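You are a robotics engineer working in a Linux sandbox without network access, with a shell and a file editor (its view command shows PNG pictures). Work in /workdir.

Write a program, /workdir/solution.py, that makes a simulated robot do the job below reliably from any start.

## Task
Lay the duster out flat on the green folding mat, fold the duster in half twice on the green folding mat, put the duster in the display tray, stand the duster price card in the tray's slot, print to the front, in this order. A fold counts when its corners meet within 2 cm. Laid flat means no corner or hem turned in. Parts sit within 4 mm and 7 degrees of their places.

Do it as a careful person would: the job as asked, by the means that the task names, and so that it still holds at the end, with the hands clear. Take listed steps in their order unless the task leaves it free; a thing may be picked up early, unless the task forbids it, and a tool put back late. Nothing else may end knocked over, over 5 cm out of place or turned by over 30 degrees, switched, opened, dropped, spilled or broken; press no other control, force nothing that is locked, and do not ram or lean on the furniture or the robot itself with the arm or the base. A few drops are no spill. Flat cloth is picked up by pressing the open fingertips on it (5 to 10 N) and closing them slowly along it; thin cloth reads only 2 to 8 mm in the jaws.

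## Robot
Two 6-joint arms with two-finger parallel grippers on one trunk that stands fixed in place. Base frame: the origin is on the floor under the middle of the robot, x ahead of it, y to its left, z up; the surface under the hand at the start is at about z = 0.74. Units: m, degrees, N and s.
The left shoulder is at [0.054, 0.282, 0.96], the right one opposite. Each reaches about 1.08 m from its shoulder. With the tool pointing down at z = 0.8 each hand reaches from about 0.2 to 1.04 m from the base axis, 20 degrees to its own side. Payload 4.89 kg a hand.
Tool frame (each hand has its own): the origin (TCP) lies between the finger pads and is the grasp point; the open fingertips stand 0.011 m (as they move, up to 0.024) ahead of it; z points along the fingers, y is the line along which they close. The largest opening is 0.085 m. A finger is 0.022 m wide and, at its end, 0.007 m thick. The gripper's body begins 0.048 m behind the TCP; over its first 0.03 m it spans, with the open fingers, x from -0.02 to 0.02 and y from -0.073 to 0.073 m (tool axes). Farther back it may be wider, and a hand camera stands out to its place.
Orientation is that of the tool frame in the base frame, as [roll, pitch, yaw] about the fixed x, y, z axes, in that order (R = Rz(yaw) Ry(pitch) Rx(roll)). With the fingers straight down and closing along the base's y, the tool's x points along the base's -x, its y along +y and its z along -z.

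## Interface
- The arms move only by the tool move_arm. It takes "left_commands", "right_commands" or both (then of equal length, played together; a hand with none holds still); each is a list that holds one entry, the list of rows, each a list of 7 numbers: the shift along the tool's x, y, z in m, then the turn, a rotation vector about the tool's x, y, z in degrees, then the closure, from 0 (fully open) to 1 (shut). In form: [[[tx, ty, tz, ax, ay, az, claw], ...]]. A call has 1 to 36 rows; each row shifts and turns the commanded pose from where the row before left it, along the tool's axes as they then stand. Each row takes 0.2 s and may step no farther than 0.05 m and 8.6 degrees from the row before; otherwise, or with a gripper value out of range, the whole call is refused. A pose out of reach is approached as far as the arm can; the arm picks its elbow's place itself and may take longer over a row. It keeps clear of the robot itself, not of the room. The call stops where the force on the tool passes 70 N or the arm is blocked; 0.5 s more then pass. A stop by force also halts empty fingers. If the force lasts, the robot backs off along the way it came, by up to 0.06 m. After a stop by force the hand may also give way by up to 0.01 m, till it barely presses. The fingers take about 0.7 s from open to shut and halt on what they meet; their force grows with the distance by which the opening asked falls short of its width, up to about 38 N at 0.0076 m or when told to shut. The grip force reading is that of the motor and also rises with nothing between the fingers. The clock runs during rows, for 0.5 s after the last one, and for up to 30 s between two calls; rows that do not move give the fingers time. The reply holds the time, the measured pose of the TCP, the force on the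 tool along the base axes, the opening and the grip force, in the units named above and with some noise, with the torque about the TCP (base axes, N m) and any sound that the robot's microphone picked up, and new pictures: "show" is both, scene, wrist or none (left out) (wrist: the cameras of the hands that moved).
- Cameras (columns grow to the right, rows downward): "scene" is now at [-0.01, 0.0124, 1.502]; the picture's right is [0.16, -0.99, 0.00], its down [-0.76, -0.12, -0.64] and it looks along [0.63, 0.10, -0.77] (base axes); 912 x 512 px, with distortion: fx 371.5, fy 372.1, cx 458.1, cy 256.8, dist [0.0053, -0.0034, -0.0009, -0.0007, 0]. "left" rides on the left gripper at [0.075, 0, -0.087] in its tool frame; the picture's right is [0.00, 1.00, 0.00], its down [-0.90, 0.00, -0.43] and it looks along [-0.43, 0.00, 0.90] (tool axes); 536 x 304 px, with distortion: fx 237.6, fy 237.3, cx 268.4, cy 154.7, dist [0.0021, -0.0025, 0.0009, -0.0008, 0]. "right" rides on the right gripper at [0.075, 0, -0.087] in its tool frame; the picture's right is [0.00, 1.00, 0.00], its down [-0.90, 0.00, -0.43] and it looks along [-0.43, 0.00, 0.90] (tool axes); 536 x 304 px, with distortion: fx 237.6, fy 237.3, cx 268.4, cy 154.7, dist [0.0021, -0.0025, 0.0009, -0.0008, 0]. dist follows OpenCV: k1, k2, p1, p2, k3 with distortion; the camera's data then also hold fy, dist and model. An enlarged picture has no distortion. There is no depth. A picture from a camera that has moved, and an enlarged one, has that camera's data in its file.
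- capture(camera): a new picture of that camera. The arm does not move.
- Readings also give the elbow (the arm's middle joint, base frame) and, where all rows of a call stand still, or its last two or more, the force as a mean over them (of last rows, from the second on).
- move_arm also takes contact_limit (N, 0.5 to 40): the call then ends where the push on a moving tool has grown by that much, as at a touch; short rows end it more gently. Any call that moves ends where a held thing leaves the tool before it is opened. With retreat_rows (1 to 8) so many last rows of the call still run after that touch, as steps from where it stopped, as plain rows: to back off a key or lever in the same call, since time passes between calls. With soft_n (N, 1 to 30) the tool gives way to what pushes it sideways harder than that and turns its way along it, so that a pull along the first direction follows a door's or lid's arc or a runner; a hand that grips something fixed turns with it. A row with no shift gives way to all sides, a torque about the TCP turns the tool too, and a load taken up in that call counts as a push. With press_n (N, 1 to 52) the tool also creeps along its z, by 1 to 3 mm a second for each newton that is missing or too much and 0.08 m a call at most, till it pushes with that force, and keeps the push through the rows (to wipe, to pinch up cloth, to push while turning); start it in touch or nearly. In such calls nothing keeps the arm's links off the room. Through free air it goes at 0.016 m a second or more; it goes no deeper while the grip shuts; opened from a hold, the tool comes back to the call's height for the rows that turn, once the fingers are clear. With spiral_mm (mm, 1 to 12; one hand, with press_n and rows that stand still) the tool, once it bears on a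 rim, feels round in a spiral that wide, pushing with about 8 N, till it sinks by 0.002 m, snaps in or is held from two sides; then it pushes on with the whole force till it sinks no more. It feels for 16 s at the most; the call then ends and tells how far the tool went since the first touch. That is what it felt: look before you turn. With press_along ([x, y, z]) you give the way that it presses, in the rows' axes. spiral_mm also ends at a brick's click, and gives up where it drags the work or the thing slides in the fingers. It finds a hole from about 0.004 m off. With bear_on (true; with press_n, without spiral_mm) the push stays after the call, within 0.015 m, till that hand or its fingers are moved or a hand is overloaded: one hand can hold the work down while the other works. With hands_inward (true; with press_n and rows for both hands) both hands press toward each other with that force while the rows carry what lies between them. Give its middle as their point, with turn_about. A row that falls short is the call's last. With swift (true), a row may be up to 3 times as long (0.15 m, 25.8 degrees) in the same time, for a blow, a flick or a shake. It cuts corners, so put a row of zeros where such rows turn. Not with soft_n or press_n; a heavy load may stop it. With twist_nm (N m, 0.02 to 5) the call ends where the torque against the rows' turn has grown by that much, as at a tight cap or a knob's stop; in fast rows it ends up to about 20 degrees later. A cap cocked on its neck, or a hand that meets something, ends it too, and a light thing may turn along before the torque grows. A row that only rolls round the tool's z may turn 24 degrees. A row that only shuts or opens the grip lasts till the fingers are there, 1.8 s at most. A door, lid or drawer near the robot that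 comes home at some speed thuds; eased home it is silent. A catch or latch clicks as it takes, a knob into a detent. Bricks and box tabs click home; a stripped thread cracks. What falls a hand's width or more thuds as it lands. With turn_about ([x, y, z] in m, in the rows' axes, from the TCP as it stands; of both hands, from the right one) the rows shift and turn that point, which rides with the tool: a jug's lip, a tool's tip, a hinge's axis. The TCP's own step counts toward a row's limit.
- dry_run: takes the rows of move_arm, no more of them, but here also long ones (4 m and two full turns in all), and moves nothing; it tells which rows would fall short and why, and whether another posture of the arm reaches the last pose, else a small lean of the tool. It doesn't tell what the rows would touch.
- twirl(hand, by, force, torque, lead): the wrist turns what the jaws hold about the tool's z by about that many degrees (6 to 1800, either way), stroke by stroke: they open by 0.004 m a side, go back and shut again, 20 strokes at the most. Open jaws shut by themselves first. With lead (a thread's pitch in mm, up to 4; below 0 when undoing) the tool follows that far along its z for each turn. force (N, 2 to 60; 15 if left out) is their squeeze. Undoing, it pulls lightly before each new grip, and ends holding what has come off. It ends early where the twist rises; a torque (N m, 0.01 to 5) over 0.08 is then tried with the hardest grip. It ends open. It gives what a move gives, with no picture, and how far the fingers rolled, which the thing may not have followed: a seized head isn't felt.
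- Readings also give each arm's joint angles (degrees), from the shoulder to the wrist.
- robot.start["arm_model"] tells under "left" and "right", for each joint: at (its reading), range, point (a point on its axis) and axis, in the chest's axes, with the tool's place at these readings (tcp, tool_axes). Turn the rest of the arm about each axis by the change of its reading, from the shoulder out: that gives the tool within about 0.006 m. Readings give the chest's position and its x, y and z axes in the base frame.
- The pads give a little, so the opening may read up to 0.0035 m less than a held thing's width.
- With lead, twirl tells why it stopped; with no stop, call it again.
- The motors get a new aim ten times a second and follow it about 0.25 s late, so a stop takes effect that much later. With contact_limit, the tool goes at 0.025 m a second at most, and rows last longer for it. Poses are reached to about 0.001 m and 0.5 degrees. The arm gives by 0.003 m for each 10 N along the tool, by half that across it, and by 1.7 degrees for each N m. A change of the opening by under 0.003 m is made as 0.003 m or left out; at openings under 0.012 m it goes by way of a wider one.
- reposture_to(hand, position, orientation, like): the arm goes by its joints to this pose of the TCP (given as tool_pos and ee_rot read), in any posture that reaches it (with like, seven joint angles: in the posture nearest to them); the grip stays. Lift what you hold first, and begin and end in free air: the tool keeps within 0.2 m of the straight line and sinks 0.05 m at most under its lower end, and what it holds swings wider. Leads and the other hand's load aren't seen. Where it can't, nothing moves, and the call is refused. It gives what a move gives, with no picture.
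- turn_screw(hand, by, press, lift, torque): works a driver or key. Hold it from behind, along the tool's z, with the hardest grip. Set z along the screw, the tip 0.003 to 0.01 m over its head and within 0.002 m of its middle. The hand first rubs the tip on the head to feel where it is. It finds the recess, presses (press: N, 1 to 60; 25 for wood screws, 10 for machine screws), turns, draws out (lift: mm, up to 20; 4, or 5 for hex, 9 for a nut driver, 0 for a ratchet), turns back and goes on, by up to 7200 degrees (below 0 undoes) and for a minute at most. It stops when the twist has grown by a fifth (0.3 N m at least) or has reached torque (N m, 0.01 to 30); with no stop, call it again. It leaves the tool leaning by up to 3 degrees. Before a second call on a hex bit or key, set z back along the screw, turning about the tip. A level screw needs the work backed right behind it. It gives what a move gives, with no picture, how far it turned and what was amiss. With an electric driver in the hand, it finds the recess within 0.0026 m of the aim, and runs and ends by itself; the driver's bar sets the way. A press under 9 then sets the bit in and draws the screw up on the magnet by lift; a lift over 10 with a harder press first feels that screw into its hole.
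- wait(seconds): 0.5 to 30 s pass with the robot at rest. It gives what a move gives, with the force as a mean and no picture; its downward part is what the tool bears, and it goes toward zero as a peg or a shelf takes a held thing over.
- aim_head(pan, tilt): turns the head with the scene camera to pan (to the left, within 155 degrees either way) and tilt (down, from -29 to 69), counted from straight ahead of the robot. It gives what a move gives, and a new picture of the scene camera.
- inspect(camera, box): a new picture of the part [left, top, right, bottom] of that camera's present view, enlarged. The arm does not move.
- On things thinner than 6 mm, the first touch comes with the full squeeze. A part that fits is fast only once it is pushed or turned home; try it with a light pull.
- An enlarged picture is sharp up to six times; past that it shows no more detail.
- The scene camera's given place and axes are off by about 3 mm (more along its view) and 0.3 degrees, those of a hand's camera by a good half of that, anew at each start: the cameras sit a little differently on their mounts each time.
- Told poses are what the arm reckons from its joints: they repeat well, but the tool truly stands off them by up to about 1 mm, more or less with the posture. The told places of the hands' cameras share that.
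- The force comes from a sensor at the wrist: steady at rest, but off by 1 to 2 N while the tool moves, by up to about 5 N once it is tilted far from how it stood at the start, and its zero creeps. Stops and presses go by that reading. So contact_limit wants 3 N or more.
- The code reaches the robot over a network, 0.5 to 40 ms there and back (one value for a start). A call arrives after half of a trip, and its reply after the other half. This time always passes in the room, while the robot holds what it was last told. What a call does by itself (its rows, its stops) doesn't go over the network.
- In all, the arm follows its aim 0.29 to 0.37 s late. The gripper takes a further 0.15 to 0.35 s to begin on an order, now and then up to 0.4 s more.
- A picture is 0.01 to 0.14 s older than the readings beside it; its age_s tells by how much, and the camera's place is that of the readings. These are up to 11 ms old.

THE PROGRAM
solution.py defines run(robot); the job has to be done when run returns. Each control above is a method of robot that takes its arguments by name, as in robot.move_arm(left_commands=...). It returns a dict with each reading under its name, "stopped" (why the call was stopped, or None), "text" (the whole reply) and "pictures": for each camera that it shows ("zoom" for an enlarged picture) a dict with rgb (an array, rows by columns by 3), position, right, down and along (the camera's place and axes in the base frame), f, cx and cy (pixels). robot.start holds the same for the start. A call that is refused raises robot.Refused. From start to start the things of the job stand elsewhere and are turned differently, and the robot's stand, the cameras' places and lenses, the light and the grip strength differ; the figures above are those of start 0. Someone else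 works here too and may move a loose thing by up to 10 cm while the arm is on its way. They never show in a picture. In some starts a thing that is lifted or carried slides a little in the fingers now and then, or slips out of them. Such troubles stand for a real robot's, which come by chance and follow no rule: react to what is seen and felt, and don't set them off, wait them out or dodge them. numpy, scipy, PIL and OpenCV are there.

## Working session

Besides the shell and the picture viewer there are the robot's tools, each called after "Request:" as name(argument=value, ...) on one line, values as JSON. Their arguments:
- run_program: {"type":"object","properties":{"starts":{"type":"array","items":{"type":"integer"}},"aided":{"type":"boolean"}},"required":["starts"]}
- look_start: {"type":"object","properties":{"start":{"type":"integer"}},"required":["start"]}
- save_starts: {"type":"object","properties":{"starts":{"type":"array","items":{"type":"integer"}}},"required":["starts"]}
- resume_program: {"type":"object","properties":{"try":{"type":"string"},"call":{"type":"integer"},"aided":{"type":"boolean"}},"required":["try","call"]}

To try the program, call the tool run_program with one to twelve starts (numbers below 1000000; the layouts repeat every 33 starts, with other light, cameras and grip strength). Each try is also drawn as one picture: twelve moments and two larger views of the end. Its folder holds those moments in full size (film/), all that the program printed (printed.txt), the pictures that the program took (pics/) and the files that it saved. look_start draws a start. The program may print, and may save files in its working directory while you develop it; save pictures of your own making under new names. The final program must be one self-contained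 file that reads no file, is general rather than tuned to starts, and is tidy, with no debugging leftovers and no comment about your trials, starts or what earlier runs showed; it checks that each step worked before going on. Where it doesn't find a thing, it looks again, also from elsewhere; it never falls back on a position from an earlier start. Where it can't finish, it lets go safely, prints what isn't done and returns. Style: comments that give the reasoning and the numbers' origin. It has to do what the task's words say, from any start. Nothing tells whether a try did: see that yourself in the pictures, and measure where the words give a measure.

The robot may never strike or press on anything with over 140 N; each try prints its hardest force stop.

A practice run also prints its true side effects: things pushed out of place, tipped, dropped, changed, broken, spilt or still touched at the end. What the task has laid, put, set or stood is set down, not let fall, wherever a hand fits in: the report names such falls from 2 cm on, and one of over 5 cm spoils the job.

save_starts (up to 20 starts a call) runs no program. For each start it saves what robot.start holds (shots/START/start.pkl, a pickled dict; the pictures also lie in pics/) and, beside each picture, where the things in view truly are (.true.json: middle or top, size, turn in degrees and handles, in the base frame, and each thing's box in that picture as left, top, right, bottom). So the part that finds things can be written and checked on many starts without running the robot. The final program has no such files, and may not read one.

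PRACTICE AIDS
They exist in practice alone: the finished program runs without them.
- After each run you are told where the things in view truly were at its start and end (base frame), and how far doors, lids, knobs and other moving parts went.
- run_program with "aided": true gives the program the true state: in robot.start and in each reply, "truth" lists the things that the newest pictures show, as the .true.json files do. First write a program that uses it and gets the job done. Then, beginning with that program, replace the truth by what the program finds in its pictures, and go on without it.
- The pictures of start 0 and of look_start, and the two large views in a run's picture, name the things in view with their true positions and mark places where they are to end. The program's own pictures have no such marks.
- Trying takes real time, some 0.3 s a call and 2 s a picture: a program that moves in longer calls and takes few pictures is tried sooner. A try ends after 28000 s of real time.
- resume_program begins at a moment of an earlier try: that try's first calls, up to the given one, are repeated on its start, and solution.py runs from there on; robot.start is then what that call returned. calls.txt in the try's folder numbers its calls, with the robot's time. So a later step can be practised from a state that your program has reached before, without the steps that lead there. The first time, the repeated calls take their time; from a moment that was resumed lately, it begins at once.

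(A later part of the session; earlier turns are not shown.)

Request:
run_program(starts=[8,15], aided=true)

```text
start 8: the program ran to its end; ended at 10 s after 18 calls; force stops 0; side effects: none; picture: runs/062_start8/film.png
truly, at the start (base frame, m): duster middle [0.678, -0.558, 0.761], its own corners [[0.754, -0.514, 0.743], [0.636, -0.479, 0.743], [0.547, -0.58, 0.743], [0.772, -0.65, 0.742]], 37% lying open; green folding mat top [0.695, -0.453, 0.742], turned -180.0 degrees; tray top [0.355, -0.398, 0.744], turned -180.0 degrees; duster price card middle [0.357, -0.63, 0.782], turned -168.0 degrees; display tray middle [0.355, -0.404, 0.765], turned -180.0 degrees; card stand middle [0.357, -0.631, 0.752], turned -168.0 degrees
truly, at the end (base frame, m): duster middle [0.678, -0.558, 0.761], its own corners [[0.754, -0.514, 0.743], [0.636, -0.479, 0.743], [0.547, -0.58, 0.743], [0.772, -0.65, 0.742]], 37% lying open; green folding mat top [0.695, -0.453, 0.742], turned -180.0 degrees; tray top [0.355, -0.398, 0.744], turned -180.0 degrees; duster price card middle [0.357, -0.63, 0.782], turned -168.0 degrees; price ticket middle [1.01, -0.427, 0.808], turned -180.0 degrees; travel bottle middle [0.98, -0.333, 0.793], turned 152.0 degrees; display tray middle [0.355, -0.404, 0.765], turned -180.0 degrees; price ticket middle [1.096, -0.427, 0.808], turned -180.0 degrees

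start 15: the program ran to its end; ended at 9 s after 18 calls; force stops 0; side effects: none; picture: runs/062_start15/film.png
truly, at the start (base frame, m): duster middle [0.707, -0.527, 0.758], its own corners [[0.768, -0.453, 0.743], [0.647, -0.464, 0.743], [0.569, -0.583, 0.743], [0.837, -0.609, 0.742]], 43% lying open; green folding mat top [0.745, -0.403, 0.742], turned -180.0 degrees; tray top [0.405, -0.348, 0.744], turned -180.0 degrees; duster price card middle [0.435, -0.538, 0.782], turned 157.0 degrees; card stand middle [0.434, -0.539, 0.752], turned 157.0 degrees; display tray middle [0.405, -0.354, 0.765], turned -180.0 degrees
truly, at the end (base frame, m): duster middle [0.707, -0.527, 0.758], its own corners [[0.768, -0.453, 0.743], [0.647, -0.464, 0.743], [0.569, -0.583, 0.743], [0.837, -0.609, 0.742]], 43% lying open; green folding mat top [0.745, -0.403, 0.742], turned -180.0 degrees; tray top [0.405, -0.348, 0.744], turned -180.0 degrees; duster price card middle [0.435, -0.538, 0.782], turned 157.0 degrees; price ticket middle [1.06, -0.377, 0.808], turned -180.0 degrees; display tray middle [0.405, -0.354, 0.765], turned -180.0 degrees; travel bottle middle [1.03, -0.283, 0.793], turned 152.0 degrees; price ticket middle [1.146, -0.377, 0.808], turned -180.0 degrees
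```

```bash
cd /workdir; tail -n +4 runs/062_start8/log.txt | cut -c1-230;  grep -v "every row is in reach" runs/062_start15/log.txt | tail -n +4 | cut -c1-700
```

```text
off45,100 [2, 3, 4, 5, 7] [[-9, 47], [-8, 44], [-8, 44], [0, 0]] every row is in reach
off45,120 [2, 3, 4, 5, 7] [[-23, 40], [-22, 39], [-22, 39], [0, 0]] left hand would fall short: row 3, 4 (row 3: the arm would meet the other arm; short by 0.081 m and 0.0 degrees; another posture o
off45,145 [2, 3, 4, 5, 7] [[-41, 34], [-37, 26], [-37, 26], [0, 0]] left hand would fall short: row 2, 3, 4 (row 2: the arm would meet the other arm; short by 0.025 m and 3.0 degrees; another postur
off60,100 [2, 3, 4, 5, 7] [[-10, 59], [-10, 59], [-10, 59], [0, 0]] every row is in reach
off60,120 [2, 3, 4, 5, 7] [[-30, 52], [-30, 52], [-30, 52], [0, 0]] left hand would fall short: row 3 (row 3: the arm would meet the other arm; short by 0.016 m and 0.0 degrees; another posture of t
off60,145 [2, 3, 4, 5, 7] [[-49, 34], [-49, 34], [-49, 34], [0, 0]] left hand would fall short: row 3, 4 (row 3: the arm would meet the other arm; short by 0.119 m and 0.0 degrees; another posture o
off75,100 [1, 2, 3, 4, 6] [[-13, 74], [-13, 74], [-13, 74], [0, 0]] every row is in reach
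off75,120 [2, 3, 4, 5, 7] [[-37, 65], [-37, 65], [-37, 65], [0, 0]] every row is in reach
off75,145 [2, 3, 4, 5, 7] [[-61, 43], [-61, 43], [-61, 43], [0, 0]] left hand would fall short: row 3 (row 3: the arm would meet the other arm; short by 0.081 m and 0.0 degrees; another posture of t
up0 [2, 4, 6] [[0, 0], [0, 0]] every row is in reach
up30 [2, 4, 6] [[-17, 25], [-17, 25]] every row is in reach
up60 [2, 4, 6] [[-34, 49], [-34, 49]] every row is in reach
{'at': [-32.07, -20.54, 0.0, 130.6, 110.07, 89.95, -32.01], 'range': [[-170.0, 170.0], [-95.0, 112.0], [0.0, 0.0], [2.0, 164.0], [-66.0, 273.0], [-170.0, 170.0], [-175.0, 175.0]], 'point': [[0.06, -0.42, 0.0], [0.1333, -0.3031, 0.
END t 9.0 real 28
off45,120 [2, 3, 4, 5, 7] [[-22, 39], [-22, 39], [-22, 39], [0, 0]] left hand would fall short: row 3, 4 (row 3: the arm would meet the other arm; short by 0.049 m and 0.0 degrees; another posture o
off45,145 [2, 3, 4, 5, 7] [[-38, 27], [-37, 26], [-37, 26], [0, 0]] left hand would fall short: row 2, 3, 4 (row 2: the arm would meet the other arm; short by 0.017 m and 2.0 degrees; another postur
off60,120 [1, 2, 3, 4, 6] [[-30, 52], [-30, 52], [-30, 52], [0, 0]] left hand would fall short: row 2 (row 2: the arm would meet the other arm; short by 0.004 m and 0.0 degrees; another posture of t
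off60,145 [2, 3, 4, 5, 7] [[-49, 34], [-49, 34], [-49, 34], [0, 0]] left hand would fall short: row 3, 4 (row 3: the arm would meet the other arm; short by 0.139 m and 0.0 degrees; another posture o
off75,145 [2, 3, 4, 5, 7] [[-61, 43], [-61, 43], [-61, 43], [0, 0]] left hand would fall short: row 3 (row 3: the arm would meet the other arm; short by 0.036 m and 0.0 degrees; another posture of t
{'at': [-28.83, -10.17, 0.0, 113.23, 103.09, 90.04, -28.85], 'range': [[-170.0, 170.0], [-95.0, 112.0], [0.0, 0.0], [2.0, 164.0], [-66.0, 273.0], [-170.0, 170.0], [-175.0, 175.0]], 'point': [[0.06, -0.42, 0.0], [0.1266, -0.2991, 0.0], [0.1266, -0.2991, 0.0], [-0.0023, -0.3777, 0.4183], [0.3322, -0.5618, 0.3297], [0.3934, -0.4506, 0.3297], [0.481, -0.4989, 0.2297]], 'axis': [[0.0, 0.0, 1.0], [0.4822, 0.876, 0.0], [0.0, 0.0, 0.0], [0.4822, 0.876, 0.0], [-0.4822, -0.876, 0.0], [-0.876, 0.4822, -0.0004], [-0.0001, -0.0009, -1.0]], 'slides': [False, False, False, False, False, False, False], 'tcp': [0.481, -0.499, 0.0877], 'tool_axes': [[-1.0, -0.0004, 0.0001], [-0.0004, 1.0, -0.0009], [-0.0001, 
END t 8.7 real 27
```

```bash
cd /workdir; ls; ls src dev; wc -l src/*; cat build.sh
```

```text
__pycache__
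build.sh
dev
lg.sh
pics
runs
shots
solution.py
src
src_old
start0
view
dev:
c1.py
c2.py
c3.py
c3a.py
c3b.py
c4.py
c5.py
c5h.py
d1.py
d2.py
d3.py
d4.py
d5.py
d6.py
d7.py
data.py
e.py
e1.py
e10.py
e11.py
e12.py
e13.py
e14.py
e15.py
e16.py
e17.py
e18.py
e2.py
e3.py
e4.py
e5.py
e6.py
e7.py
e8.py
e9.py
ed.py
g1.py
g2.py
k1.py
k10.py
k11.py
k2.py
k3.py
k4.py
k5.py
k6.py
k7.py
k8.py
k9.py
keys.json
keys.py
last.py
lib0.py
list.py
log.py
m1.py
mont.py
r1.py
s2.py
s3.py
s4.py
s5.py
s6.py
sm.py
t1.py
t10.py
t11.py
t12.py
t13.py
t14.py
t15.py
t16.py
t17.py
t18.py
t2.py
t20.py
t21.py
t22.py
t3.py
t30.py
t4.py
t5.py
t6.py
t7.py
t8.py
t9.py
util.py
v1.py
v10.py
v11.py
v2.py
v3.py
v4.py
v5.py
v6.py
v7.py
v8.py
v9.py

src:
a1.py
a2.py
a2b.py
a3.py
a4.py
a5.py
a6.py
a7.py
a8.py
  264 src/a1.py
  128 src/a2.py
   86 src/a2b.py
  169 src/a3.py
  278 src/a4.py
  130 src/a5.py
  161 src/a6.py
  132 src/a7.py
   90 src/a8.py
 1438 total
cd /workdir; cat src/a*.py "$@" > solution.py; python3 -m py_compile solution.py
```

```bash
cd /workdir; cat src/a1.py src/a2.py
```

```text
import itertools
import re
from collections import namedtuple

import cv2
import numpy as np
from scipy import ndimage, optimize
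from scipy.spatial.transform import Rotation

HANDS = ('left', 'right')
SIDE = {'left': -1, 'right': 1}
OTHER = {'left': 'right', 'right': 'left'}
X, Y, UP = np.eye(3)
ZERO = np.zeros(3)
JAW = 0.085          # largest opening
MAT_TOP = 0.742      # the given table height and the 2 mm mat
MAT = np.array([0.40, 0.39])


class Setback(Exception):
    """A step did not work, or cannot be done as things lie."""


class Spoilt(Setback):
    """The folds may be out of line where that does not show; they have to be made anew."""


class Changed(Setback):
    """Things are not where they were seen; nothing has been touched."""


# ---------------------------------------------------------------- geometry

def point(x, y, z=0.):
    return np.array([x, y, z], float)


def norm(v):
    return float(np.linalg.norm(v))


def unit(v):
    return np.asarray(v, float) / max(norm(v), 1e-9)


def level(v):
    return point(v[0], v[1])


def toward(degrees):
    return point(np.cos(np.radians(degrees)), np.sin(np.radians(degrees)))


def across(v):
    """The level direction a quarter turn to the left of v."""
    return np.cross(UP, v)


def bearing(v):
    return float(np.degrees(np.arctan2(v[1], v[0])))


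def wrap(degrees):
    return (degrees + 180) % 360 - 180


# A place of a hand: the TCP, the bearing that its camera looks along (the fingers close across it),
# and the lean, a level vector in degrees that points the way the fingertips lean.
Pose = namedtuple('Pose', 'at heading lean', defaults=(ZERO,))
CAMERA = point(0.075, 0, -0.087)     # in the tool frame, as given


def axes(pose):
    swing = Rotation.from_rotvec(np.radians(np.cross(pose.lean, UP)))
    return (swing * Rotation.from_euler('z', pose.heading, degrees=True)).as_matrix() @ np.diag([-1., 1., -1.])


def shifted(pose, by):
    return pose._replace(at=pose.at + by)


def tip_length(opening):
    """How far the fingertips stand ahead of the TCP: they swing forward as they close."""
    return float(np.interp(opening, [0, 0.03, 0.04, 0.06, JAW], [0.024, 0.0235, 0.0225, 0.019, 0.011]))


def to_tips(tool, opening):
    """From the TCP to the spot under the middle of the fingertips, at the height of their lowest edge."""
    edge = 0.011 * abs(tool[2, 0]) + (0.007 + opening / 2) * abs(tool[2, 1])
    return tip_length(opening) * tool[:, 2] - edge * UP


def on_tips(spot, heading, lean=ZERO, opening=0.):
    return Pose(spot - to_tips(axes(Pose(spot, heading, lean)), opening), heading, lean)


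def hand_balls(pose, opening):
    """The hand as balls (middles, radii): fingers, links, knuckles, body, camera and wrist."""
    half = opening / 2
    balls = [(0, side * y, z, r) for side in (-1, 1) for y, z, r in
             ((half + 0.002, 0.008, 0.013), (half + 0.012, -0.022, 0.018), (0.043 + half / 4, -0.063, 0.022))]
    balls = np.array(balls + [(0, 0, -0.1, 0.042), (0, 0, -0.16, 0.042), (*CAMERA, 0.03), (0, 0, -0.24, 0.06)])
    return pose.at + balls[:, :3] @ axes(pose).T, balls[:, 3]


# ---------------------------------------------------------------- moving

class Arms:
    """Readings and moves in a work frame, which is set on the mat once that is found."""

    def __init__(self, robot):
        self.robot = robot
        self.now = robot.start
        self.origin, self.frame = MAT_TOP * UP, np.eye(3)
        self.closure = {h: float(np.clip(1 - self.width(h) / JAW, 0, 1)) for h in HANDS}

    def local(self, place):
        return (np.asarray(place, float) - self.origin) @ self.frame

    def base(self, hand):
        return self.local(np.add(self.robot.start['chest position'], self.robot.start['arm_model'][hand]['point'][0]))

    def ahead(self):
        return bearing(X @ self.frame)

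    def at(self, hand):
        return self.local(self.now[hand + '_tool_pos'])

    def tool(self, hand):
        return self.frame.T @ Rotation.from_euler('xyz', self.now[hand + '_ee_rot'], degrees=True).as_matrix()

    def force(self, hand):
        return np.array(self.now[hand + '_contact_force'], float) @ self.frame

    def width(self, hand):
        return self.now[hand + '_grip_width']

    def holds(self, hand):
        """Empty jaws read 0; a single layer of cloth or the card reads 1.3 mm or more."""
        return self.closure[hand] == 1 and self.width(hand) > 0.0007

    def tips(self, hand):
        return self.at(hand) + to_tips(self.tool(hand), self.width(hand))

    def pose(self, hand):
        tool = self.tool(hand)
        lean = unit(level(tool[:, 2])) * np.degrees(np.arccos(np.clip(-tool[2, 2], -1, 1)))
        upright = Rotation.from_rotvec(np.radians(np.cross(lean, UP))).inv().apply(tool[:, 0])
        return Pose(self.at(hand), bearing(-upright), lean)

    # The link lengths below are read off robot.start['arm_model'].

    def plane(self, hand, pose):
        """The wrist's middle, and the bearing of the plane that the long links swing in, 0.134 m beside it."""
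        wrist = pose.at - 0.242 * axes(pose)[:, 2] - self.base(hand)
        return wrist, bearing(wrist) - SIDE[hand] * np.degrees(np.arcsin(0.134 / max(norm(wrist[:2]), 0.2)))

    def reaches(self, hand, pose):
        """The two long links span 0.817 m; 2 cm are kept in hand, as a straight elbow follows badly."""
        wrist, plane = self.plane(hand, pose)
        normal = toward(plane + 90)
        span = wrist + 0.1 * unit(np.cross(normal, axes(pose)[:, 2]))
        return norm(span - (span @ normal) * normal) < 0.797

    def twist(self, hand, pose):
        """About the reading of the last joint, which stops at 175 degrees either way."""
        return wrap(pose.heading - self.plane(hand, pose)[1])

    def reach(self, hand, spot, heading, lean=ZERO, opening=0., square=False, most=60):
        """The fingertips on spot, leaning away from the shoulder no more than it takes to get there.

        With square the lean stays across the closing line, so that both fingers stand equally low."""
        out = unit(level(spot - self.base(hand)))
        if square:
            out = toward(heading) * np.sign(out @ toward(heading))
        for extra in np.arange(0, 90, 1.5):
            pose = on_tips(spot, heading, lean + extra * out, opening)
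            if norm(pose.lean) > most:
                break
            if self.reaches(hand, pose):
                return pose
        raise Setback(f'a place is out of the {hand} hand\'s reach')

    def rows(self, ways, step, swing=8):
        """Rows that lead the hands through their lists of poses in step, and the row that ends each leg."""
        now = {h: self.pose(h) for h in ways}
        rows, ends = {h: [] for h in ways}, []
        for leg in zip(*ways.values()):
            goal = dict(zip(ways, leg))
            turn = {h: wrap(goal[h].heading - now[h].heading) for h in ways}
            for h in ways:      # the long way round where the short one would run into the joint's stop
                turn[h] += 360 * round((self.twist(h, goal[h]) - self.twist(h, now[h]) - turn[h]) / 360)
            count = 1 + int(max(max(norm(goal[h].at - now[h].at) / step,
                                    np.hypot(turn[h], norm(goal[h].lean - now[h].lean)) / swing) for h in ways))
            for h in ways:
                a, b = now[h], goal[h]
                track = [axes(Pose(None, a.heading + turn[h] * k, a.lean + (b.lean - a.lean) * k))
                         for k in np.linspace(0, 1, count + 1)]
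                rows[h] += [[*(p.T @ (b.at - a.at) / count), *Rotation.from_matrix(p.T @ q).as_rotvec(degrees=True)]
                            for p, q in zip(track, track[1:])]
            now = goal
            ends.append(len(rows[h]))
        return rows, ends

    def send(self, rows, **options):
        commands = {h + '_commands': [[[float(x) for x in row] for row in rows[h]]] for h in rows}
        self.now = self.robot.move_arm(**commands, **options)
        for h in rows:
            self.closure[h] = rows[h][-1][6]
        for k in self.now:  #D
            if 'reach' in k: print('  REACH', k[:5], self.now[k])  #D
        return self.now['stopped']

    def meet(self, ways):
        """Whether the arms would get in each other's way."""
        rows, _ = self.rows(ways, 0.2, 40)
        commands = {h + '_commands': [[[*map(float, row), float(self.closure[h])] for row in rows[h][:36]]] for h in rows}
        return 'other arm' in self.robot.dry_run(**commands)['text']

    def move(self, ways, step=0.045, opening=None, rest=0, **options):
        """Takes each hand through its poses, with one opening or one for each; tells whether all got to the last."""
        rows, ends = self.rows(ways, step)
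        held = [h for h in ways if self.holds(h)] if opening is None else []
        counts = np.diff([0] + ends[:-1] + [ends[-1] + rest])
        for h in ways:
            closure = self.closure[h] if opening is None else 1 - np.asarray(opening) / JAW
            closures = np.repeat(np.broadcast_to(closure, len(ends)), counts)
            rows[h] = [row + [closure] for row, closure in zip(rows[h] + [[0.] * 6] * rest, closures)]
        for first in range(0, ends[-1] + rest, 36):
            stopped = self.send({h: rows[h][first:first + 36] for h in ways}, **options)
            if stopped:
                print('  MOVE', stopped[:90], [self.width(h) for h in HANDS])  #D
                # A pleat that is drawn thin counts as lost, though the jaws still hold the rest.
                row = re.search(r'row (\d+).*left the tool', stopped)
                if row and held and all(map(self.holds, held)):
                    done = min(np.searchsorted(ends, first + int(row[1])), len(ends) - 1)
                    return self.move({h: way[done:] for h, way in ways.items()}, step, opening, rest, **options)
                return False
        miss = max(norm(self.at(h) - ways[h][-1].at) for h in ways)  #D
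        if miss > 0.006: print('  MISS', round(miss, 3), list(ways))  #D
        return all(norm(self.at(h) - ways[h][-1].at) < 0.012 for h in ways)

    def grip(self, hands, openings, **options):
        """Runs the jaws through these openings. The hair of a shift keeps each row at 0.2 s."""
        return self.send({h: [[0.0004 * (-1) ** k, 0, 0, 0, 0, 0, 1 - opening / JAW]
                              for k, opening in enumerate(openings)] for h in hands}, **options)

    def aside(self, hand, by):
        """The present pose, shifted, and leaning more if it must."""
        return self.reach(hand, self.tips(hand) + by, *self.pose(hand)[1:], self.width(hand), most=70)

    def rise(self, hands, by, **options):
        return self.move({h: [self.aside(h, by * UP)] for h in hands}, **options)

    def gaze(self, hand, target, distance, heading, lean=ZERO):
        """The pose whose camera has target at this distance, in the part of its picture that the fingers leave free."""
        out = unit(level(target - self.base(hand)))
        sight = unit([-0.29, 0, 1])      # in the tool frame: midway between the picture's top and the fingertips
        for extra in np.arange(0, 45, 2.):
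            pose = Pose(target, heading, lean + extra * out)
            pose = shifted(pose, -axes(pose) @ (CAMERA + distance * sight))
            if self.reaches(hand, pose):
                break
        return pose


# ---------------------------------------------------------------- seeing

class View:
    """A picture, with its camera placed in the work frame."""

    def __init__(self, picture, arms):
        self.rgb = np.asarray(picture['rgb'], np.float32)
        self.eye = arms.local(picture['position'])
        self.axes = np.array([picture[k] for k in ('right', 'down', 'along')]) @ arms.frame
        self.focal = np.array([picture['f'], picture.get('fy', picture['f'])])
        self.middle = np.array([picture['cx'], picture['cy']])
        self.dist = np.array(picture.get('dist', np.zeros(5)), float)

    def pixels(self, places):
        d = (np.asarray(places) - self.eye) @ self.axes.T
        x, y = np.moveaxis(np.clip(d[..., :2] / np.maximum(d[..., 2:], 1e-3), -2, 2), -1, 0)
        k1, k2, p1, p2, k3 = self.dist
        r2 = x * x + y * y
        radial = 1 + r2 * (k1 + r2 * (k2 + r2 * k3))
        bent = [x * radial + 2 * p1 * x * y + p2 * (r2 + 2 * x * x), y * radial + p1 * (r2 + 2 * y * y) + 2 * p2 * x * y]
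        return np.stack(bent, -1) * self.focal + self.middle

    def colours(self, places):
        """The colours seen at a grid of places; black outside the picture."""
        at = self.pixels(places).astype(np.float32)
        return cv2.remap(self.rgb, at[..., 0], at[..., 1], cv2.INTER_LINEAR)

    def moved(self, places, origin, normal):
        """Where the lines of sight to places meet the plane through origin."""
        rays = places - self.eye
        return self.eye + rays * ((origin - self.eye) @ normal) / (rays @ normal)[..., None]


class Patch:
    """Views from one place drawn to scale on a plane: columns run along first, rows along second."""

    def __init__(self, views, middle, half, pitch=0.001, first=X, second=Y):
        count = np.round(np.broadcast_to(half, 2) / pitch).astype(int)
        self.pitch, self.steps = pitch, np.array([first, second]) * pitch
        self.corner = middle - count @ self.steps
        cells = np.stack(np.meshgrid(*(np.arange(2 * n + 1) for n in count)), -1)
        self.places = self.place(cells)
        self.view = views[0]
        self.rgb = np.max([view.colours(self.places) for view in views], 0)
        self.r, self.g, self.b = np.moveaxis(cv2.GaussianBlur(self.rgb, (0, 0), 0.8), -1, 0)

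    def place(self, cells):
        return self.corner + np.asarray(cells) @ self.steps

    def sample(self, image, places):
        cells = (np.asarray(places) - self.corner) @ np.linalg.pinv(self.steps)
        return ndimage.map_coordinates(image.astype(np.float32), [cells[..., 1], cells[..., 0]], order=1)

    # Colours are told by the channels' ratios, which shade and exposure leave alone.

    def green(self):
        return (self.g > 1.35 * self.r + 2) & (self.g > 1.08 * self.b)

    def red(self):
        return (self.r > 1.45 * self.g + 6) & (self.r > 1.45 * self.b + 6) & (self.g < 1.6 * self.b + 6)

    def yellowish(self):
        """Duster, card and wood. A blurred edge is taken where the colour has fallen to about half."""
        yellow = np.minimum(self.r, self.g) - self.b
        near = ndimage.maximum_filter(yellow, int(0.009 / self.pitch))
        return (yellow > 0.42 * near) & (yellow > 0.25 * self.g + 4)

    def hue(self):
        """0 for red, 1 for pure yellow: wood is at 0.6, the duster at 0.8, the card at 1."""
        return (self.g - self.b) / np.maximum(self.r - self.b, 1)

    def piece(self, mask, least, low=-9, high=9, join=0.):
        """The mask's largest piece of such a hue and area, with like ones within join of it; or None."""
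        closed = cv2.morphologyEx(mask.astype(np.uint8), cv2.MORPH_CLOSE, np.ones((5, 5), np.uint8))
        count, labels, stats, middles = cv2.connectedComponentsWithStats(closed)
        hue, areas = self.hue(), stats[:, 4] * self.pitch ** 2
        like = [k for k in range(1, count) if areas[k] > least / 8 and low < np.median(hue[labels == k]) < high]
        main = max(like, key=areas.__getitem__, default=0)
        like = [k for k in like if norm(middles[k] - middles[main]) * self.pitch <= join]
        return ndimage.binary_fill_holes(np.isin(labels, like)) if areas[like].sum() > least else None

    def stripes(self):
        """How much redder than the cloth round it each place is: the duster's check reads 0.1 to 0.3."""
        hue = np.where(self.yellowish() | (self.r > self.b + 30), self.hue(), 1).clip(0, 1)
        size = np.ones((int(0.007 / self.pitch) | 1,) * 2, np.uint8)
        return cv2.morphologyEx(hue.astype(np.float32), cv2.MORPH_BLACKHAT, size)

    def outline(self, mask):
        """The places along the rim of the mask's largest piece."""
        rims = cv2.findContours(mask.astype(np.uint8), cv2.RETR_EXTERNAL, cv2.CHAIN_APPROX_NONE)[0]
        return self.place(max(rims, key=cv2.contourArea)[:, 0]) if rims else np.zeros((0, 3))

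    def fit(self, mask, model, starts):
        """The parameters with which the points of model cast the mask's convex outline, and the mean miss.

        The two outlines are compared by how far they reach in each of 48 directions."""
        first, second = self.steps / self.pitch
        fan = np.array([np.cos(a) * first + np.sin(a) * second for a in np.arange(48) * np.pi / 24]).T
        seen = (self.places[mask] @ fan).max(0)

        def miss(values):
            return (self.view.moved(model(*values), self.corner, np.cross(first, second)) @ fan).max(0) - seen
        best = min((optimize.least_squares(miss, start, loss='cauchy', f_scale=2 * self.pitch, x_scale='jac')
                    for start in starts), key=lambda result: result.cost)
        return best.x, float(np.abs(best.fun).mean())


def bounding_box(places):
    """Middle, sides and bearing (within 45 degrees) of the smallest rectangle round these places."""
    middle, sides, turn = cv2.minAreaRect(places[:, :2].astype(np.float32))
    quarters = round(turn / 90)
    return point(*middle), np.roll(sides, quarters), turn - 90 * quarters


def find_mat(view, near, half):
    """The mat's middle and the bearing of the side that the tray stands at, or None."""
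    patch = Patch([view], near, half, 0.003)
    rim = patch.outline(ndimage.binary_opening(patch.green(), iterations=2))
    if len(rim) < 100:
        return None
    middle, sides, turn = bounding_box(rim)
    beside = np.linalg.norm(patch.places - middle, axis=-1) < 0.5
    tray = ndimage.binary_opening(patch.red() & beside, iterations=4)
    if np.abs(sides - MAT.mean()).max() > 0.025 or tray.sum() * patch.pitch ** 2 < 0.01:
        return None
    return middle, turn + 90 * round((bearing(patch.places[tray].mean(0) - middle) - turn) / 90)
```

```bash
cd /workdir; cat src/a2b.py src/a3.py
```

```text
# Sizes of the things, with heights counted from the mat's top. The table is 2 mm lower.
TABLE, RIM, SLOT_TOP, STAND_TOP = -0.002, 0.027, 0.048, 0.022
SLOT_BACK, SLOT_LENGTH, SLOT_DEPTH = 0.116, 0.101, 0.018
CARD_LENGTH, CARD_HEIGHT, CARD_TOP = 0.098, 0.072, 0.076
Thing = namedtuple('Thing', 'at turn')


def box(xs, ys, zs):
    return np.array([(x, y, z) for x in xs for y in ys for z in zs], float)


def placed(shape, thing):
    along = toward(thing.turn)
    return thing.at + shape @ np.array([along, across(along), UP])


TRAY = np.vstack([box((-0.11, 0.11), (-0.1, 0.1), (TABLE, RIM)), box((-0.1, 0.1), (-0.11, 0.11), (TABLE, RIM)),
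                  box((-0.107, 0.107), (-0.107, 0.107), (TABLE, RIM)),
                  box((-0.055, 0.055), (0.11, 0.122), (TABLE, SLOT_TOP))])
STAND = box((-0.06, 0.06), (-0.025, 0.025), (TABLE, STAND_TOP))
STANDING_CARD = box((-CARD_LENGTH / 2, CARD_LENGTH / 2), (0,), (STAND_TOP, CARD_TOP))


def locate(patch, mask, shape, turns, within):
    """The upright thing of this shape that casts the mask, or None."""
    if mask is None:
        return None
    x, y, _ = patch.places[mask].mean(0)
    (x, y, turn), miss = patch.fit(mask, lambda x, y, turn: placed(shape, Thing(point(x, y), turn)),
                                   [(x, y, turn) for turn in turns])
    return Thing(point(x, y), turn) if miss < within else None


def find_tray(views, near):
    """The tray's middle and turn; its slot is at the back, a quarter turn to the left of that."""
    patch = Patch(views, near + RIM * UP, 0.3, 0.002)
    return locate(patch, patch.piece(ndimage.binary_opening(patch.red()), 0.004), TRAY, (0, 90, 180, 270), 0.005)


def tray_stays(view, tray):
    """Whether the red in a view that shows only part of the tray still lies within its known outline."""
    patch = Patch([view], tray.at + RIM * UP, 0.25, 0.002)
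    outline = view.moved(placed(TRAY, tray), patch.corner, UP)
    fan = np.array([toward(a) for a in range(0, 360, 15)]).T
    red = patch.places[ndimage.binary_opening(patch.red(), iterations=2)]
    astray = ((red @ fan - (outline @ fan).max(0)).max(1) > 0.012).sum() * patch.pitch ** 2
    print('  tray red', len(red) * patch.pitch ** 2, astray)  #D
    return astray < 5e-4


def find_stand(views, near):
    patch = Patch(views, near + STAND_TOP * UP, 0.3, 0.0015)
    yellow = np.minimum(patch.r, patch.g) - patch.b
    wood = ndimage.binary_opening((yellow > 0.25 * patch.g + 2) & (abs(patch.hue() - 0.65) < 0.22), iterations=2)
    # The card may cut the stand's picture in two.
    stand = locate(patch, patch.piece(wood, 0.0015, 0.45, 0.69, join=0.08), STAND, (-60, 0, 60), 0.007)
    return stand and Thing(stand.at, wrap(2 * stand.turn) / 2)


def card_mask(patch):
    """The card is yellow all round its print."""
    return patch.piece(patch.yellowish() & (patch.hue() > 0.9), 5e-4)


def printed(patch, mask):
    """Whether the card shows its print: the price labels are white, while its back is plain yellow."""
    return (patch.b[mask] > 0.6 * np.median(patch.g[mask])).mean() > 0.08


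def find_slot(view, tray):
    """The two ends of as much of the tray's slot as is in view: a thin dark line with red on both sides."""
    along = toward(tray.turn)
    patch = Patch([view], placed(point(0, SLOT_BACK, SLOT_TOP), tray), (0.066, 0.014), 0.0003, along, across(along))
    redness, red, places = patch.r - patch.g, patch.red(), patch.places[7:-7]      # the banks are 7 rows off
    banks = np.minimum(redness[:-14], redness[14:])
    contrast = np.where(red[:-14] & red[14:], 1 - redness[7:-7] / np.maximum(banks, 1), 0)
    dark = ndimage.binary_opening(contrast > max(0.45 * np.percentile(contrast.max(0), 70), 0.1), np.ones((1, 9)))
    row = np.argmax(ndimage.uniform_filter1d(dark.sum(1), 5))
    dark[np.abs(np.arange(len(dark)) - row) > 8] = False
    if dark.any(0).sum() * patch.pitch < 0.04:
        return None
    middle, way, _ = line_through(places.swapaxes(0, 1)[dark.T])
    run = (places[dark] - middle) @ way
    return middle + np.outer((run.min(), run.max()), way)


DUSTER = 0.317       # its side
CHECK = 0.059        # the pitch of its five red lines each way
MARGIN = 0.04        # from the outer lines to the hems
CLOTH = 0.002        # the height of one layer
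# Corners and hems are counted round from the front left; hem k runs from corner k to the next.
CORNERS = np.array([(-1, -1, 0), (1, -1, 0), (1, 1, 0), (-1, 1, 0)]) * DUSTER / 2
FRONT, RIGHT, BACK, LEFT = range(4)
Corner = namedtuple('Corner', 'at inward merit')


def line_through(places):
    """A point of the best line, its direction from the first place to the last, and the scatter about it."""
    middle = places.mean(0)
    _, spread, directions = np.linalg.svd(places - middle, full_matrices=False)
    return middle, directions[0] * np.sign(directions[0] @ (places[-1] - places[0])), spread[1] / len(places) ** 0.5


class Duster:
    """The duster as one patch shows it."""

    def __init__(self, patch, mask):
        self.patch, self.mask = patch, mask
        self.stripes = patch.stripes() * ndimage.binary_erosion(mask, iterations=2)
        self.cells = patch.places[mask]
        self.middle, self.area = self.cells.mean(0), mask.sum() * patch.pitch ** 2
        rim = ndimage.gaussian_filter1d(patch.outline(mask), 1.5, axis=0, mode='wrap')
        way = np.r_[0, np.cumsum(np.linalg.norm(np.diff(rim, axis=0), axis=1))]
        self.rim = np.stack([np.interp(np.arange(0, way[-1], 0.002), way, c) for c in rim.T], 1)     # every 2 mm
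        self.square = self.check()
        self.ends, self.bows = self.quadrangle()

    def inward(self, place, radius=0.04):
        near = np.linalg.norm(self.cells - place, axis=1) < radius
        return unit(level(self.cells[near].mean(0) - place))

    def corner(self, k):
        """A true corner is square, has straight hems, and a red line meets each hem some 0.04 m from it."""
        tip = self.rim[k]
        hems = [line_through(self.rim.take(k + side * np.arange(3, 21), axis=0, mode='wrap')) for side in (-1, 1)]
        a, b = hems[0][1], hems[1][1]
        angle = np.degrees(np.arccos(np.clip(a @ b, -1, 1)))
        blunt = max(abs(across(d) @ (tip - p)) for p, d, _ in hems)
        shape = np.exp(-((angle - 92) / 35) ** 2 - ((hems[0][2] + hems[1][2]) / 0.003) ** 2 - (blunt / 0.007) ** 2)
        reach, run = np.linspace(0.031, 0.043, 13)[:, None, None], np.linspace(0.005, 0.04, 18)[:, None]
        check = min(self.patch.sample(self.stripes, tip + reach * p + run * q).mean(1).max() for p, q in ((a, b), (b, a)))
        return Corner(tip, self.inward(tip), shape * (0.4 + 0.6 * min(check / 0.08, 1)))

    def corners(self):
        """Every place where the outline juts out, with its merit (0 to 1) as a corner of the cloth."""
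        jut = np.linalg.norm(self.rim - (np.roll(self.rim, 10, 0) + np.roll(self.rim, -10, 0)) / 2, axis=1)
        outside = self.patch.sample(ndimage.uniform_filter(self.mask.astype(float), int(0.03 / self.patch.pitch)), self.rim) < 0.46
        peaks = (jut == ndimage.maximum_filter1d(jut, 17, mode='wrap')) & (jut > 0.004) & outside
        return [self.corner(k) for k in np.flatnonzero(peaks)]

    def handles(self, ahead, tried):
        """Pairs of places for the left hand and the right; first those that are most likely the ends of one hem.

        The left hand's place lies to the robot's left of the other, or the arms would cross. At first a pair
        that needs little turning is preferred; later any will do, except the one just tried."""
        def worth(pair):
            a, b = pair
            span, line = norm(b.at - a.at), unit(b.at - a.at)
            one_sided = abs(np.sign((self.cells - a.at) @ across(line)).mean())
            worth = (a.merit + b.merit + 0.4 * one_sided + 8 * min(span, 0.3) - 30 * max(span - DUSTER - 0.02, 0)
                     - 30 * max(0.16 - span, 0))
            if not tried:
                return worth - 1.5 * (1 - line[0])
            # Drawn out, the duster shows a hem as a straight stretch of its outline.
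            straight = np.mean([np.linalg.norm(self.rim - place, axis=1).min() < 0.015 for place in np.linspace(a.at, b.at, 20)])
            again = all(any(norm(level(c.at - place)) < 0.06 for place in tried) for c in pair)
            return worth - 0.4 * (1 - line[0]) + straight - 2 * again
        pairs = [(a, b) for a, b in itertools.permutations(self.corners(), 2)
                 if -180 < wrap(bearing(b.at - a.at) - ahead) < -20]
        return sorted(pairs, key=worth, reverse=True)

    def check(self):
        """Where the duster would lie if it were flat, going by the turn and the phase of its check."""
        weights = (self.stripes[self.mask] - 0.04).clip(0)
        cells, weights = self.cells[weights > 0], weights[weights > 0]

        def wave(turn):
            return weights @ np.exp(2j * np.pi * (cells @ toward(turn)) / CHECK)
        turn = max(np.arange(-45., 45), key=lambda turn: abs(wave(turn)) + abs(wave(turn + 90)))
        middle = ZERO
        for along in (turn, turn + 90):
            seen = self.rim @ toward(along)
            line = np.angle(wave(along)) * CHECK / (2 * np.pi)
            middle = middle + toward(along) * (line + CHECK * round(((seen.min() + seen.max()) / 2 - line) / CHECK))
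        return Thing(middle, turn)

    def quadrangle(self):
        """The outline's farthest places along the check's diagonals, in the order of CORNERS, and how far each side bows."""
        picks = [np.argmax(self.rim @ toward(self.square.turn + bearing(corner))) for corner in CORNERS]
        ends, bows = self.rim[picks], []
        for a, b in zip(picks, np.roll(picks, -1)):
            arcs = [np.arange(p, p + (q - p) % len(self.rim) + 1) for p, q in ((a, b), (b, a))]
            side = self.rim.take(min(arcs, key=len), axis=0, mode='wrap')
            bows.append(np.abs((side - self.rim[a]) @ across(unit(self.rim[b] - self.rim[a]))).max())
        return ends * [1, 1, 0], np.array(bows)

    def folds(self):
        """0, 1 or 2 if the duster lies neatly flat, folded once from side to side, or folded twice; else None.

        The least that turns in at a corner or hem is some 0.02 m; layers 0.02 m out of line widen a fold by 0.01 m."""
        sides = np.linalg.norm(np.roll(self.ends, -1, 0) - self.ends, axis=1)
        miss = np.linalg.norm(placed(CORNERS, self.square) - self.ends, axis=1).max()
        if sides.min() > 0.3 and sides.max() < DUSTER + 0.015 and miss < 0.012 and self.bows.max() < 0.011:
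            return 0
        # Folded, the cloth fills the box round it; only the ends of a fold may be rounded.
        flat = placed(self.rim - self.square.at, Thing(ZERO, -self.square.turn))[:, :2]
        low, high = np.percentile(flat, (8, 92), axis=0)
        over = high - low - DUSTER / 2
        fill = self.area / np.prod(high - low)
        if abs(over[0] + 0.002) < 0.012 and abs(over[1] - DUSTER / 2) < 0.012 and fill > 0.93 and self.bows[LEFT] < 0.012:
            return 1
        return 2 if abs(over - 0.007).max() < 0.021 and fill > 0.88 and sides.min() > 0.135 and self.bows.max() < 0.022 else None

    def gap(self):
        """How far the corners of a twice folded duster are seen apart, at its back left.

        The top layer's hems lie MARGIN from its outer red lines; one that is turned aside makes the outline bow."""
        right = toward(self.square.turn)
        back = across(right)
        near = self.rim[np.linalg.norm(self.rim - self.ends[3], axis=1) < 0.06]
        corner = right * np.percentile(near @ right, 5) + back * np.percentile(near @ back, 95)
        offsets = np.linspace(0.025, 0.075, 51)
        short = np.hypot(self.red_line(corner - 0.02 * back, -0.05 * back, offsets) - MARGIN,
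                         self.red_line(corner + 0.07 * right, -0.05 * right, offsets) - MARGIN)
        return max(short, self.bows[[BACK, LEFT]].max())

    def red_line(self, near, along, offsets):
        """Which of these offsets, to the left of the stretch from near along a way, has the most red on it."""
        run = np.linspace(0, 1, 25)[:, None] * along
        return max(offsets, key=lambda offset: self.patch.sample(self.stripes, near + offset * across(unit(along)) + run).mean())

    def crossing(self, side, share=0.5):
        """Where a red line meets this side of the outline, at about that share of its length; and the way inward."""
        inward = toward(self.square.turn + 90 * (side + 1))
        near = self.ends[side] + share * (self.ends[(side + 1) % 4] - self.ends[side])
        near = near + across(inward) * self.red_line(near + 0.01 * inward, 0.05 * inward, np.linspace(-0.02, 0.02, 41))
        return self.edge(near, inward), inward

    def edge(self, near, inward):
        """Where the line through near, along inward, meets the outline."""
        rim = self.rim[np.linalg.norm(self.rim - near, axis=1) < 0.035] - near
        if not len(rim):
            raise Setback('the duster has no straight edge where one should be')
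        return near + inward * (rim[np.argsort(np.abs(rim @ across(inward)))[:8]] @ inward).mean()

    def offset(self, view, place):
        """How far outline and check round place lie, in a close view, from where they were seen; None if gone."""
        close = Patch([view], point(*place[:2], CLOTH), 0.05)
        cloth = ndimage.binary_closing(np.pad(close.yellowish(), 3, 'edge'), iterations=2)[3:-3, 3:-3]
        now = np.dstack([cloth, 2 * close.stripes() * cloth]).astype(np.float32)
        then = np.dstack([self.patch.sample(image, close.places) for image in (self.mask, 2 * self.stripes)])
        now, then = (cv2.GaussianBlur(image, (0, 0), 1.5) for image in (now, then))
        play = 16       # mm
        misfit = cv2.matchTemplate(now, then[play:-play, play:-play], cv2.TM_SQDIFF) / (101 - 2 * play) ** 2
        shifts = np.moveaxis(np.mgrid[-play:play + 1, -play:play + 1], 0, -1)[..., ::-1]
        best = np.unravel_index(np.argmin(misfit + 1e-5 * (shifts ** 2).sum(-1)), misfit.shape)
        print('  offset', shifts[best], round(float(misfit[best]), 3))  #D
        return shifts[best] @ close.steps if misfit[best] < 0.1 else None


def find_duster(patch):
    mask = patch.piece(patch.yellowish(), 0.004, 0.67, 0.93)
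    return None if mask is None else Duster(patch, mask)
```

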